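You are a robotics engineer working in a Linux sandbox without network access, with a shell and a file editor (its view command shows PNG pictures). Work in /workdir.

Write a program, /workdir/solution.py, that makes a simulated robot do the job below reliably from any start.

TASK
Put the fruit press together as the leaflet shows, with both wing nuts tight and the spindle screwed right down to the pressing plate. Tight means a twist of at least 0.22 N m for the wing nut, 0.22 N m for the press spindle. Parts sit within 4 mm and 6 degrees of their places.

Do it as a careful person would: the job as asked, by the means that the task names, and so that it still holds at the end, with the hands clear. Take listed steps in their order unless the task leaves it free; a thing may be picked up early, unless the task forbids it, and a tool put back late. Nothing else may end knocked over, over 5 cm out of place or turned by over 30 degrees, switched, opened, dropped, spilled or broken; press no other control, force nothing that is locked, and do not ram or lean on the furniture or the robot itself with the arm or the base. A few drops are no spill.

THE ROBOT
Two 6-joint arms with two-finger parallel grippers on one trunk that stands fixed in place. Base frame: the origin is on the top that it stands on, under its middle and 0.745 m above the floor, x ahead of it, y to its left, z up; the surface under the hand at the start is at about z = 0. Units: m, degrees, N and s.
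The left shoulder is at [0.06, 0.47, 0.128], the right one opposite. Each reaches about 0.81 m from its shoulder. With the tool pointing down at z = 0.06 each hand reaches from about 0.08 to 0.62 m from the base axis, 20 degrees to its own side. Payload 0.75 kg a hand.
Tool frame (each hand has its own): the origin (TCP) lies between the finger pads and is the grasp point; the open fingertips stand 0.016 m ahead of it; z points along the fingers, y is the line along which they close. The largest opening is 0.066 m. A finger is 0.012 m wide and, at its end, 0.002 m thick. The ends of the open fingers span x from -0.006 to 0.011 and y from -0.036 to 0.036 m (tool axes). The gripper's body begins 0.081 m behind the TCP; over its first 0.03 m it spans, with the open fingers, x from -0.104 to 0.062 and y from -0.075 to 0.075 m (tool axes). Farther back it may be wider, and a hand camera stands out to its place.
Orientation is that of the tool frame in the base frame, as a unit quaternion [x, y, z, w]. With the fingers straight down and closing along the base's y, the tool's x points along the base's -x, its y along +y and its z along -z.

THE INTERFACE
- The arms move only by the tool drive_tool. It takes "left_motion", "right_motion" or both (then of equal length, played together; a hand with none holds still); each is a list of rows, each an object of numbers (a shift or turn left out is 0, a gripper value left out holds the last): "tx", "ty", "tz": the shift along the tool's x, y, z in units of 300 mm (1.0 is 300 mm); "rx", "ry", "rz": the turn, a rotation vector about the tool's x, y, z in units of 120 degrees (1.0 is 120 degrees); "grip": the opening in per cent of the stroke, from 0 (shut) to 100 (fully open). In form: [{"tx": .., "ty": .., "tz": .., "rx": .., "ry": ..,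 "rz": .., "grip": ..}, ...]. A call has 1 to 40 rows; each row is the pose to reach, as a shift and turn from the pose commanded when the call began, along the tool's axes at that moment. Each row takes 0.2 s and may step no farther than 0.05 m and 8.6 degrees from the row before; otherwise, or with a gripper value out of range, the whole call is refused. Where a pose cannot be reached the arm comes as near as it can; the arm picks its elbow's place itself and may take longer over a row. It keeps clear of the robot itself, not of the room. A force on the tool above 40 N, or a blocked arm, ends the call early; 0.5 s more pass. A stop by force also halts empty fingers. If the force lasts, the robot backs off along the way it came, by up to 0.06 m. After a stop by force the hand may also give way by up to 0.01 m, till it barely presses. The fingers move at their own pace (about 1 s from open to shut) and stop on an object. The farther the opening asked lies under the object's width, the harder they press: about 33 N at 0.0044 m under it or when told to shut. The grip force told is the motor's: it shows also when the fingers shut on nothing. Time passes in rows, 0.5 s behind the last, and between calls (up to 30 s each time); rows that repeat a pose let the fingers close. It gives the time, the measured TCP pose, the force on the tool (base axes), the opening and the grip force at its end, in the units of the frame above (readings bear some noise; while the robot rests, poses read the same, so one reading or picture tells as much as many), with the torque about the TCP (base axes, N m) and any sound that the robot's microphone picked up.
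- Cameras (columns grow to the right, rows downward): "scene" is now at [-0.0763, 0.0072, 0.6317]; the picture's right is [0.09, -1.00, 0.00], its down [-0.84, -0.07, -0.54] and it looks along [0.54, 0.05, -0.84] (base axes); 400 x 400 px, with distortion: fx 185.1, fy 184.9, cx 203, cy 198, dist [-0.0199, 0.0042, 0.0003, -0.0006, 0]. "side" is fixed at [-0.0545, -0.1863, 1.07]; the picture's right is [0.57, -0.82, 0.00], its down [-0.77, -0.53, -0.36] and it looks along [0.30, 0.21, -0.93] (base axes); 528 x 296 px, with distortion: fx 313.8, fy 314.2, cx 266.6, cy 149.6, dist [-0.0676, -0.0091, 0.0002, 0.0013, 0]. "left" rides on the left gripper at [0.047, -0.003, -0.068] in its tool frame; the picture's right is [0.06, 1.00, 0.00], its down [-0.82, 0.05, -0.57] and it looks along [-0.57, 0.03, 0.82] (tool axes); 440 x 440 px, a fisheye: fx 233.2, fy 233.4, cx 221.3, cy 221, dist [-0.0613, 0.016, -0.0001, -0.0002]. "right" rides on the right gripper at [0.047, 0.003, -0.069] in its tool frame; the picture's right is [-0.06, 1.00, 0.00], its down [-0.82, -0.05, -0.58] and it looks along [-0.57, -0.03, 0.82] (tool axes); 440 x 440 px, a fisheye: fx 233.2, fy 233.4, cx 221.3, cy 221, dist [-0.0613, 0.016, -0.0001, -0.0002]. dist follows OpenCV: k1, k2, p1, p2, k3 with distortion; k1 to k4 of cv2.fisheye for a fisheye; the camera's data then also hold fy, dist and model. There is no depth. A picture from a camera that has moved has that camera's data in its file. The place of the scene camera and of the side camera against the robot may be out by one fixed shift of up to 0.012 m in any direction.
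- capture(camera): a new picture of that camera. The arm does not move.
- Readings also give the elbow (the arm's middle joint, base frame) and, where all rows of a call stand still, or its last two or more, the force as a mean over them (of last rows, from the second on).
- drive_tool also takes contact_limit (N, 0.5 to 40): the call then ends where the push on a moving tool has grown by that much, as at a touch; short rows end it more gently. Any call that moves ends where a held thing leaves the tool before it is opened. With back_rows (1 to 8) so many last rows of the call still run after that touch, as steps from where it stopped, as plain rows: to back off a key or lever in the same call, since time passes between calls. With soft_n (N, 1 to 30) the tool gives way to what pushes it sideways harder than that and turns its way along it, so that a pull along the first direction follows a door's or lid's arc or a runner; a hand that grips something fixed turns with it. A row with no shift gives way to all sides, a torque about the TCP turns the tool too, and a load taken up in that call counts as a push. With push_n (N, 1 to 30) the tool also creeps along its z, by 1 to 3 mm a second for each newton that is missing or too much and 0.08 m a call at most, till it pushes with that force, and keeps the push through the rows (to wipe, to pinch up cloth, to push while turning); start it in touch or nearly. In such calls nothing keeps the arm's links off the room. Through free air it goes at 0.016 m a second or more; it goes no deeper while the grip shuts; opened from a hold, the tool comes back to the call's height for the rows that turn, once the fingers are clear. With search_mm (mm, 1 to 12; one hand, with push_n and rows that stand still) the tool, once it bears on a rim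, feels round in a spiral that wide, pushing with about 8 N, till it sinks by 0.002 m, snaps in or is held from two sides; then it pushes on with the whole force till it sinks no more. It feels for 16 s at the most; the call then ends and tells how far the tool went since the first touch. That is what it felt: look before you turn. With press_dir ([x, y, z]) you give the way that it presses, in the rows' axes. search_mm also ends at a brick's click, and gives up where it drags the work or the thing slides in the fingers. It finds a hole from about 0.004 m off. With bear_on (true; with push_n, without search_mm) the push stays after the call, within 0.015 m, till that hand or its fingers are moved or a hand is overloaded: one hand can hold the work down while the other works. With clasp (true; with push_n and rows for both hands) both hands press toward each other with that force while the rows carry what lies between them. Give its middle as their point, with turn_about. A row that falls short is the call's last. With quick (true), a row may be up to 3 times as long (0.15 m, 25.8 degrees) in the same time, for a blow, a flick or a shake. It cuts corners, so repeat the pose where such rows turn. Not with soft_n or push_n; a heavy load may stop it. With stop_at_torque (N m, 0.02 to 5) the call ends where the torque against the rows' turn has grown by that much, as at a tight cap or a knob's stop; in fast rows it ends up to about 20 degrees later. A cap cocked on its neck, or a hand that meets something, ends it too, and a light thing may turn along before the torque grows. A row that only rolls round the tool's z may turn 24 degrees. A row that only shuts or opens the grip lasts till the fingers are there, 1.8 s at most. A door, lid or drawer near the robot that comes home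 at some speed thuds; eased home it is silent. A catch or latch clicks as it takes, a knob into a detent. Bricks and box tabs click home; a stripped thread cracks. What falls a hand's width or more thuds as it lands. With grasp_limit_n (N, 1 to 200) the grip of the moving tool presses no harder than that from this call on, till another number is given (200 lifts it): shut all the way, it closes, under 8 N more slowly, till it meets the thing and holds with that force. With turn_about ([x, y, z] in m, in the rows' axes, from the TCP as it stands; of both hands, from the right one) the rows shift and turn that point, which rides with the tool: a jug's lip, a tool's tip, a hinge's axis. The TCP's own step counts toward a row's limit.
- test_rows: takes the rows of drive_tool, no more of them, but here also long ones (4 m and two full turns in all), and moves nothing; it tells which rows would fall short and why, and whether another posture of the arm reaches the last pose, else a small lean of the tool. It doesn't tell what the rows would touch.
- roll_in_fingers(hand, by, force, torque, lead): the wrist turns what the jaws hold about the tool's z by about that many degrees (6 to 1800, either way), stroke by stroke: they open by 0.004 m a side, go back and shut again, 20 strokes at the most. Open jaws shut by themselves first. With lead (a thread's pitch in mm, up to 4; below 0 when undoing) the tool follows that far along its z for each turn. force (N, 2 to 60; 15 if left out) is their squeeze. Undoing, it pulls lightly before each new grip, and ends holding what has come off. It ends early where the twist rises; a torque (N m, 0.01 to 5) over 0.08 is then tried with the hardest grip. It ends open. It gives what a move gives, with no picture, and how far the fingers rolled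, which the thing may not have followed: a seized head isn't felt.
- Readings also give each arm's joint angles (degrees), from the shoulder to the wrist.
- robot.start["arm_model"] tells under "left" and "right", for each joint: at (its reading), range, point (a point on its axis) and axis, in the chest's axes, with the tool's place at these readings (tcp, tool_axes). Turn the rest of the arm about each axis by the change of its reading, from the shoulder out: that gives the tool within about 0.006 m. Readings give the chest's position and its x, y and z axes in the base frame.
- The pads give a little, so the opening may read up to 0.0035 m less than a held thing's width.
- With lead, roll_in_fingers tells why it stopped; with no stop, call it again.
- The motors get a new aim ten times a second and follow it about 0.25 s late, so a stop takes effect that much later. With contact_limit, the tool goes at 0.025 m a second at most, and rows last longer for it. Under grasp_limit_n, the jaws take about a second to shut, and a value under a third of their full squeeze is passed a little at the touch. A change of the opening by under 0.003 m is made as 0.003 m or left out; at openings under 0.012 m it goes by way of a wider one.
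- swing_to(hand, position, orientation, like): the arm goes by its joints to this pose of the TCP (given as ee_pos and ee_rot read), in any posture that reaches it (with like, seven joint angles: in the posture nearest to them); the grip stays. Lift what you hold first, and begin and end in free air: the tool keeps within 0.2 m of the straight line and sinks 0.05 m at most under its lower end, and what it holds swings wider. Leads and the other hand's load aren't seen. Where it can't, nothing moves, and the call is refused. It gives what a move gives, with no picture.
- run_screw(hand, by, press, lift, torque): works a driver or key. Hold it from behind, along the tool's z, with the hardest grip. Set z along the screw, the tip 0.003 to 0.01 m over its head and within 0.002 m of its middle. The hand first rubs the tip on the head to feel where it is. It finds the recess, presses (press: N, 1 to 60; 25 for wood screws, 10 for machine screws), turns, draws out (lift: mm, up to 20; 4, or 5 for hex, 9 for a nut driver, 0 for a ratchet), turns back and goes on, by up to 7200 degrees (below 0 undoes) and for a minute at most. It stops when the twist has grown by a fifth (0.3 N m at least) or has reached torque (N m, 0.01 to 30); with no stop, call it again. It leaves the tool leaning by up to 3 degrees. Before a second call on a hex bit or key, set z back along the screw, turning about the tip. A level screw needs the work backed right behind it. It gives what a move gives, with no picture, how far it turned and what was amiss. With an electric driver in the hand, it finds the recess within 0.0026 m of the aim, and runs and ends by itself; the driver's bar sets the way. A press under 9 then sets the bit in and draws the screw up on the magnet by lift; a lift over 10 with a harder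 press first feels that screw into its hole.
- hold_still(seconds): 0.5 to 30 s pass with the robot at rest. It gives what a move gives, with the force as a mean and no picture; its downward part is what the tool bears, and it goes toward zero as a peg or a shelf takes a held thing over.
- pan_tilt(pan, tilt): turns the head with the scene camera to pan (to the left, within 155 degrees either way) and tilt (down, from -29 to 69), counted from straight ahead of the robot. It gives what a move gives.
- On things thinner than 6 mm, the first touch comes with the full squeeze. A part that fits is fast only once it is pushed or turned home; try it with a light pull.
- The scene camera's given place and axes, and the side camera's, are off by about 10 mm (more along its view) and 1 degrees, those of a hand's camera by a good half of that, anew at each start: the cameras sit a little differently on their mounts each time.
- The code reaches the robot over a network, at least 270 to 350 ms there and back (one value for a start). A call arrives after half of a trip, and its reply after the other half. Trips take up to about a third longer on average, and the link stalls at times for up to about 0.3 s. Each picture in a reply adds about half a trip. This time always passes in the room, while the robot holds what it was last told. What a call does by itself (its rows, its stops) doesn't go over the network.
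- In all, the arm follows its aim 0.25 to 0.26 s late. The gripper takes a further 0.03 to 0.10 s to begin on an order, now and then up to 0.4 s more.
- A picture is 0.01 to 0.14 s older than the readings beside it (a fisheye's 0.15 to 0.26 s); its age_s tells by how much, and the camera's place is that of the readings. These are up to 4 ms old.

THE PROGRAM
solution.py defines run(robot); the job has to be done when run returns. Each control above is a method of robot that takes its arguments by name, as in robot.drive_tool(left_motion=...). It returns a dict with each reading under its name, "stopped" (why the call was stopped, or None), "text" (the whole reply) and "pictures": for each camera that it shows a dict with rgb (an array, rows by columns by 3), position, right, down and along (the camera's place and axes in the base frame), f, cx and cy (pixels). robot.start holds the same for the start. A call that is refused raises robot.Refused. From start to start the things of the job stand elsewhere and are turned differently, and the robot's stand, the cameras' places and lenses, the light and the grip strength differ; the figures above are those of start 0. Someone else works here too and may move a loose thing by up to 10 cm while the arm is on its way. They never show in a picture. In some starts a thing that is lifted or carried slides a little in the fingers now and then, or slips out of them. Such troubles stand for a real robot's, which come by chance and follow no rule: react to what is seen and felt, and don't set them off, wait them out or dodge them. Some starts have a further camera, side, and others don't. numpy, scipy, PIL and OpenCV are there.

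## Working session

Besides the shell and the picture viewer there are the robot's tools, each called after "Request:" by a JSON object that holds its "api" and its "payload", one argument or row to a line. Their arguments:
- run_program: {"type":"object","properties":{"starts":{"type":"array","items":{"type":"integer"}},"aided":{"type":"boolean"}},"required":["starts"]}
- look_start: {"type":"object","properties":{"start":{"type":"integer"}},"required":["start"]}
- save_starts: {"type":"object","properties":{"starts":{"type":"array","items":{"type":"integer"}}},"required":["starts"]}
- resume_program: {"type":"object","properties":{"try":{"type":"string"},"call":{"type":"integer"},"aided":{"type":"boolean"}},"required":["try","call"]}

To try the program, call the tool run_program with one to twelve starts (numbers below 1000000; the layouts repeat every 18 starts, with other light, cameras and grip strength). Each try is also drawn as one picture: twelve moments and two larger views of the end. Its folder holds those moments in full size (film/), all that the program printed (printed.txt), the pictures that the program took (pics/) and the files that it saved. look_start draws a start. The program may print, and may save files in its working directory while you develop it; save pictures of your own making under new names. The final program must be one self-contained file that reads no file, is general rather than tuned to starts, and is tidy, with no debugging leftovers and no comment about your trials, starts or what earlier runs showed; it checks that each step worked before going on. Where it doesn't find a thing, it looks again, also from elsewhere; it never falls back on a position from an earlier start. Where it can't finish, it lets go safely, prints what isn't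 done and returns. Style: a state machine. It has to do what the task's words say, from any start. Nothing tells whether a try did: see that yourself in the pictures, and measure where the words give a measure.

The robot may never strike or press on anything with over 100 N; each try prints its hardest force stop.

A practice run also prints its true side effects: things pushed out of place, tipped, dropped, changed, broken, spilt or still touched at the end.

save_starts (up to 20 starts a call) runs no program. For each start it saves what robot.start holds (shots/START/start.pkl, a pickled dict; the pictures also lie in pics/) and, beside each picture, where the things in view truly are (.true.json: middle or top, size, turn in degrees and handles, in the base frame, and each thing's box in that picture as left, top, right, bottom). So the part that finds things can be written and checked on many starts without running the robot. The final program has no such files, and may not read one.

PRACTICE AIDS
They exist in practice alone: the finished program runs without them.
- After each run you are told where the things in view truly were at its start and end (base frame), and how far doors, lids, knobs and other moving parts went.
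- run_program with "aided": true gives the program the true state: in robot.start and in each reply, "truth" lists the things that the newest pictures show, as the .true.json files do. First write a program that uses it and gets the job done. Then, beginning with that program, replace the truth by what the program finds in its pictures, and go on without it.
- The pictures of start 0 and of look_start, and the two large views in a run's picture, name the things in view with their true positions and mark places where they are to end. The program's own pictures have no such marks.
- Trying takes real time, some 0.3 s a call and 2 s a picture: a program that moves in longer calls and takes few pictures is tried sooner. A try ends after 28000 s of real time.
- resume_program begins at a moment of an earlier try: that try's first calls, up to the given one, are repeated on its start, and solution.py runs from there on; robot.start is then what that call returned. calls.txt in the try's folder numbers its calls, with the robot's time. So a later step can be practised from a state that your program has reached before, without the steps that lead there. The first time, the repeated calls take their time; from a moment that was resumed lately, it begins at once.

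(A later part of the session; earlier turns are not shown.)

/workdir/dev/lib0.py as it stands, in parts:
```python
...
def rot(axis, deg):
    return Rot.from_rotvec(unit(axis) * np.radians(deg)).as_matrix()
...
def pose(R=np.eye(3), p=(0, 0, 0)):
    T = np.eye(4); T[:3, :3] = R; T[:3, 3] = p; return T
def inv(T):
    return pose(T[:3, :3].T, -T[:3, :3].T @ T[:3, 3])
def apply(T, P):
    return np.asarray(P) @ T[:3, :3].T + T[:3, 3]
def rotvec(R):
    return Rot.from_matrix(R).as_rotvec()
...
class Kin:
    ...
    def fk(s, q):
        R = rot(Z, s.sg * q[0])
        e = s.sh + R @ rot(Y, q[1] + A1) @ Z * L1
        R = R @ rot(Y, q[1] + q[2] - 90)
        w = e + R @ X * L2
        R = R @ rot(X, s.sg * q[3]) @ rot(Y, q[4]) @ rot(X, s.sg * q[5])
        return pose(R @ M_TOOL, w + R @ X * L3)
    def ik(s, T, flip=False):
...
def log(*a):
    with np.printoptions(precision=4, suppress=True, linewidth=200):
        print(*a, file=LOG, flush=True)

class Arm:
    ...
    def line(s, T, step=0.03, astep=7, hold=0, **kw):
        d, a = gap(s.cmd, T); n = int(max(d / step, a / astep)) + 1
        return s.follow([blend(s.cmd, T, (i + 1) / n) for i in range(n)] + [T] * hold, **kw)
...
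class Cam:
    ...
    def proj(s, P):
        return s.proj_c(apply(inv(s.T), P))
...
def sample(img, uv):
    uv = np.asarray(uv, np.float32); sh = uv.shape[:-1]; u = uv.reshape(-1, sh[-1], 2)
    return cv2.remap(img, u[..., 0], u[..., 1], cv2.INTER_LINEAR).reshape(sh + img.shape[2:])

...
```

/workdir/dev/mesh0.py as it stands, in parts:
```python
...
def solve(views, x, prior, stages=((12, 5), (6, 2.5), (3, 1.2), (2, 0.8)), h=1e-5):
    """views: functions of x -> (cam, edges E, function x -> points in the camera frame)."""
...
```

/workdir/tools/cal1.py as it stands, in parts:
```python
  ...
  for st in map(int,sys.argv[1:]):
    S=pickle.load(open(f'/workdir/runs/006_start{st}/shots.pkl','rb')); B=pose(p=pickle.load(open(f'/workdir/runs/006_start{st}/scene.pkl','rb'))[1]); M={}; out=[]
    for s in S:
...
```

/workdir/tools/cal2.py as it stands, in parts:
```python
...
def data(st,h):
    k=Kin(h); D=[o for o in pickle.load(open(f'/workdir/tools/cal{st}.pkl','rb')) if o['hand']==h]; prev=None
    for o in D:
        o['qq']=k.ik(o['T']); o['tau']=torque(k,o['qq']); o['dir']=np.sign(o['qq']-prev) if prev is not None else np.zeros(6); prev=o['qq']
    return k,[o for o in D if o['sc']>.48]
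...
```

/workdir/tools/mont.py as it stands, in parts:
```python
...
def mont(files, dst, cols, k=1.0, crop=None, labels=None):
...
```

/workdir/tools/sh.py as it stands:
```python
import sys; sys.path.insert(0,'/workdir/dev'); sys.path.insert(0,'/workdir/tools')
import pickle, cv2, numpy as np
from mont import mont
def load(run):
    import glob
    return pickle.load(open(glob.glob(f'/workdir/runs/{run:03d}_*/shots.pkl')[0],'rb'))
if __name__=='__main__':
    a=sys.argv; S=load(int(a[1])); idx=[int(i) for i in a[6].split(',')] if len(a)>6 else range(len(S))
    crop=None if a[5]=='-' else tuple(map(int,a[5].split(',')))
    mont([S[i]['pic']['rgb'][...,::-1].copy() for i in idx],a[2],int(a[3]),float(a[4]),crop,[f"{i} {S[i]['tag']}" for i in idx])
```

```bash
cd /workdir/tools && cat > cal3.py <<'E'
from cal2 import *
def gn(res,x,it=6):
    for _ in range(it):
        r=res(x); J=np.stack([(res(x+1e-5*e)-r)/1e-5 for e in np.eye(len(x))],1); w=1/np.sqrt(1+(r/2)**2)
        x=x-np.linalg.solve((J.T*w)@J,(J.T*w)@r)
    return x
mt=lambda v:se3(np.r_[v[:3]/1e3,np.radians(v[3:])])
im=np.full((900,1800,3),255,np.uint8)
for n,(st,h) in enumerate([(s,h) for s in range(4) for h in('left','right')]):
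    k,D=data(st,h); B0=D[0]['T']@D[0]['M']@D[0]['cb']; B0=pose(rot(Z,np.degrees(rotvec(B0[:3,:3]))[2]),B0[:3,3]*[1,1,0])
    def parts(x):
        B=B0@se3(np.r_[x[:3]/1e3,0,0,x[3]/57.3]); return B,mt(x[10:16])
    def res(x,raw=False):
        B,dM=parts(x); r=[]
        for o in D:
            cb=o['cb'].copy(); cb[:3,3]*=1+x[16]/100
            E=inv(k.fk(o['qq']+x[4:10]+x[17:23]*np.tanh(o['tau']/.03))@o['M']@dM@cb)@B; c=np.array([0,0,.04]); e=np.r_[apply(E,c)-c,rotvec(E[:3,:3])]
            r.append(e if raw else e/np.array([.0004,.0004,.0008,.003,.003,.003]))
        return np.array(r) if raw else np.r_[np.ravel(r),x[4:10]/2,x[10:16]/[1,1,1,.3,.3,.3],x[16]/2,x[17:]/[.01,.01,.01,1,1,1]]
    x=gn(res,np.zeros(23)); r=res(x,True); log(st,h,(r.std(0)*([1e3]*3+[57.3]*3)).round(2),'z %.1f'%x[2],x[4:10].round(2),x[10:17].round(2),x[20:].round(2))
    B,dM=parts(x); col=[int(v) for v in np.random.default_rng(n).integers(0,220,3)]
    for o in D:
        cb=o['cb'].copy(); cb[:3,3]*=1+x[16]/100
        q=k.ik(B@inv(cb)@inv(o['M']@dM))
        if q is None: continue
        e=q-o['qq']-x[4:10]
        for j in range(6):
            t=[o['qq'][0]/90,(o['tau'][1]-6)/4,(o['tau'][2]-3)/2,o['tau'][3]/.6,o['tau'][4]/.8,o['tau'][5]/.08][j]
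            cv2.circle(im,(int(600*(j%3)+300+280*t),int(450*(j//3)+225-130*e[j])),3,col,-1)
for j in range(6):
    for y in(-1,0,1): cv2.line(im,(600*(j%3)+10,450*(j//3)+225-130*y),(600*(j%3)+590,450*(j//3)+225-130*y),(180,180,180))
cv2.imwrite('/workdir/v/a.png',im)
E
python3 cal3.py
```

```text
0 left [0.25 0.38 0.62 0.37 0.22 0.23] z -4.8 [-0.    0.27  0.29  2.1  -1.4   1.25] [-0.57  0.11  0.72 -0.23  0.13  0.1  -0.56] [0.05 0.33 0.11]
0 right [0.4  0.33 0.65 0.31 0.33 0.26] z -2.5 [ 0.    0.56 -0.25 -1.62 -1.25  0.9 ] [ 0.02 -0.    0.32 -0.27  0.12  0.11 -0.6 ] [0.06 0.31 0.07]
1 left [0.42 0.34 0.67 0.57 0.42 0.21] z -1.5 [ 0.    0.05  0.51  0.3   0.87 -0.18] [-0.38  0.34  1.03 -0.06 -0.    0.03 -0.43] [0.02 0.03 0.09]
1 right [0.36 0.61 0.65 0.47 0.35 0.25] z -4.5 [-0.    0.25  0.17 -0.21 -1.58 -1.35] [ 0.3   0.91  0.59  0.01  0.05 -0.03 -0.59] [0.03 0.01 0.06]
2 left [0.37 0.88 1.13 0.52 0.21 0.29] z 1.3 [ 0.    0.22 -0.15 -0.38  0.9  -1.04] [ 0.25  0.9   0.52 -0.03 -0.05 -0.04 -0.32] [0.05 0.22 0.05]
2 right [0.33 0.28 0.59 0.54 0.44 0.28] z 0.5 [-0.   -0.01 -0.09 -1.42  0.54 -2.48] [ 0.87  0.22  0.93  0.03 -0.02 -0.15 -0.36] [0.05 0.03 0.16]
3 left [0.33 0.42 0.61 0.45 0.3  0.16] z -1.0 [ 0.    0.11 -0.   -1.34 -0.41 -0.75] [-0.19  0.72  1.31  0.02 -0.05 -0.   -0.39] [0.03 0.06 0.1 ]
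3 right [0.38 0.71 1.19 0.51 0.32 0.29] z 1.4 [-0.    0.28 -0.52  1.52  1.73 -1.54] [ 0.6   0.61 -0.22 -0.14  0.04 -0.07 -0.37] [ 0.02 -0.05 -0.05]
```

View /workdir/v/a.png

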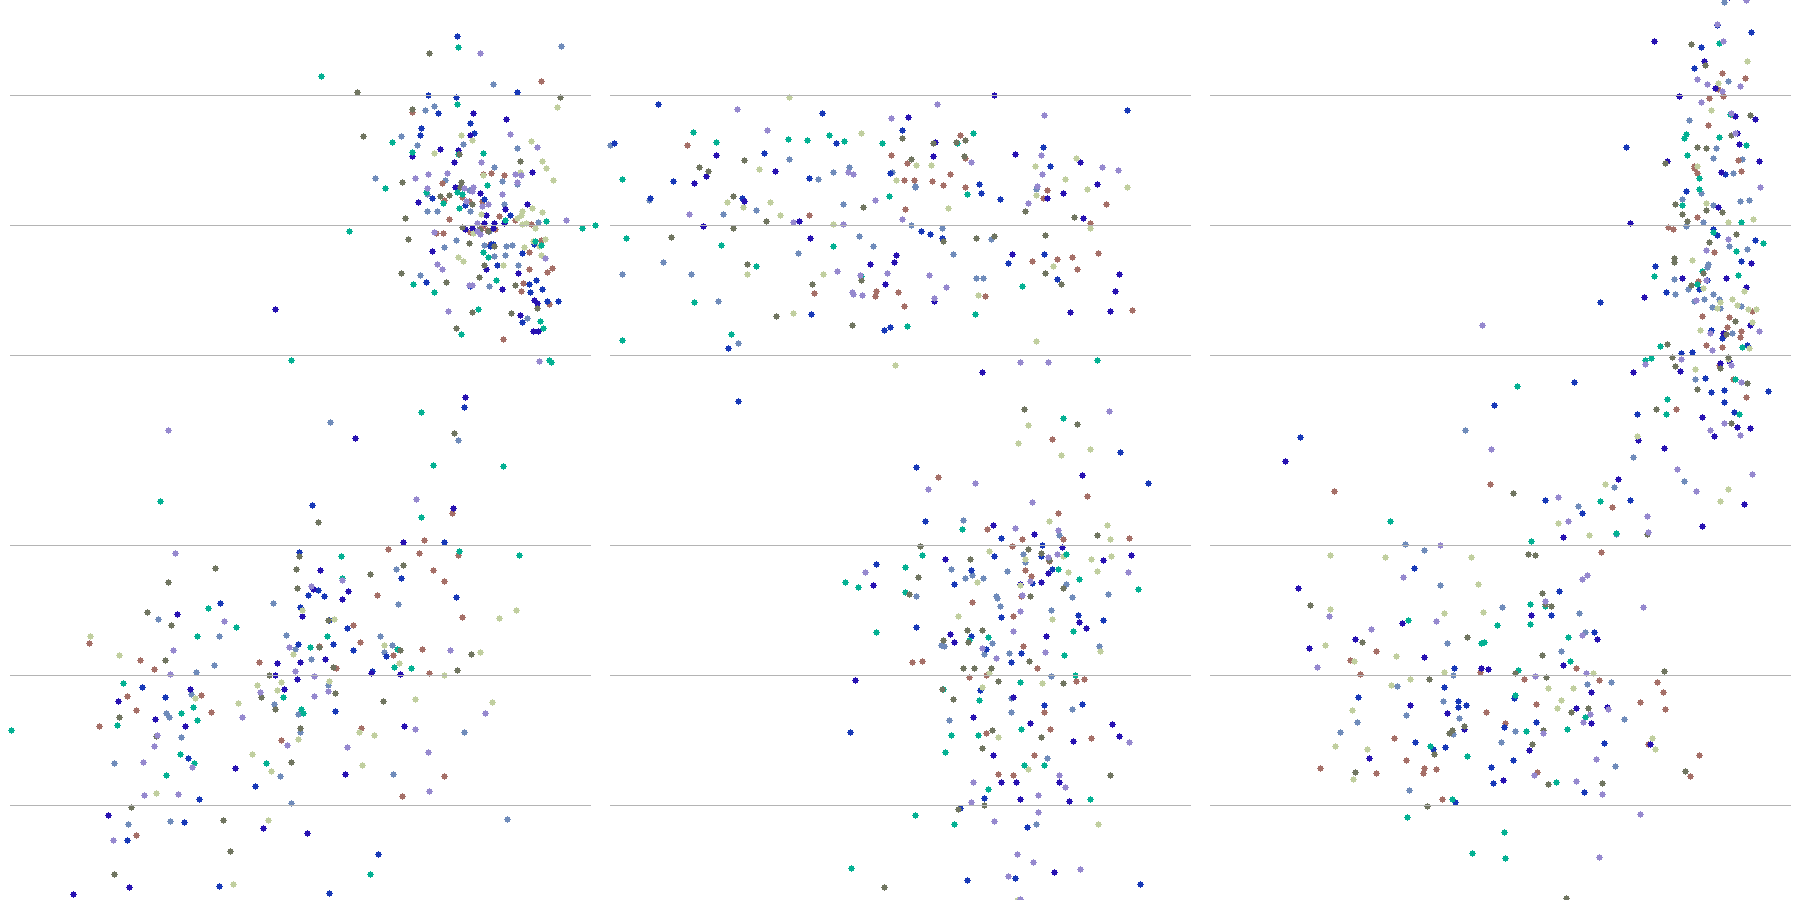

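```bash
cd /workdir/tools
cat > /tmp/t.py <<'E'
import sys; sys.path.insert(0,'/workdir/tools')
from geo import *
ims=[]
for st in range(4):
    c=Cam(pickle.load(open(f'/workdir/runs/006_start{st}/scene.pkl','rb'))[0])
    P=np.stack(np.meshgrid(np.arange(.75,-.1,-.0028),np.arange(.7,-.7,-.0028),[.008],indexing='ij'),-1)[:,:,0]
    I=sample(cv2.GaussianBlur(c.rgb.astype(np.float32),(0,0),.6),c.proj(P)); L=np.log(I+4); ok=(abs(P[...,1])<.45)&(abs(P[...,0]-.3)<.25)
    a=L[...,0]-L[...,1]; b=L[...,1]-L[...,2]; a0,b0,l0=np.median(a[ok]),np.median(b[ok]),np.median(L[...,1][ok])
    g=lambda x:np.repeat(np.clip(x,0,255).astype(np.uint8)[...,None],3,2)
    ims+=[np.clip(I[...,::-1]*130/np.exp(l0),0,255).astype(np.uint8),g(128+400*(a-a0)),g(128+400*(b-b0)),g(128+130*(L[...,1]-l0))]
mont(ims,'/workdir/v/a.png',4,1)
E
python3 /tmp/t.py
```

```text
(no output)
```

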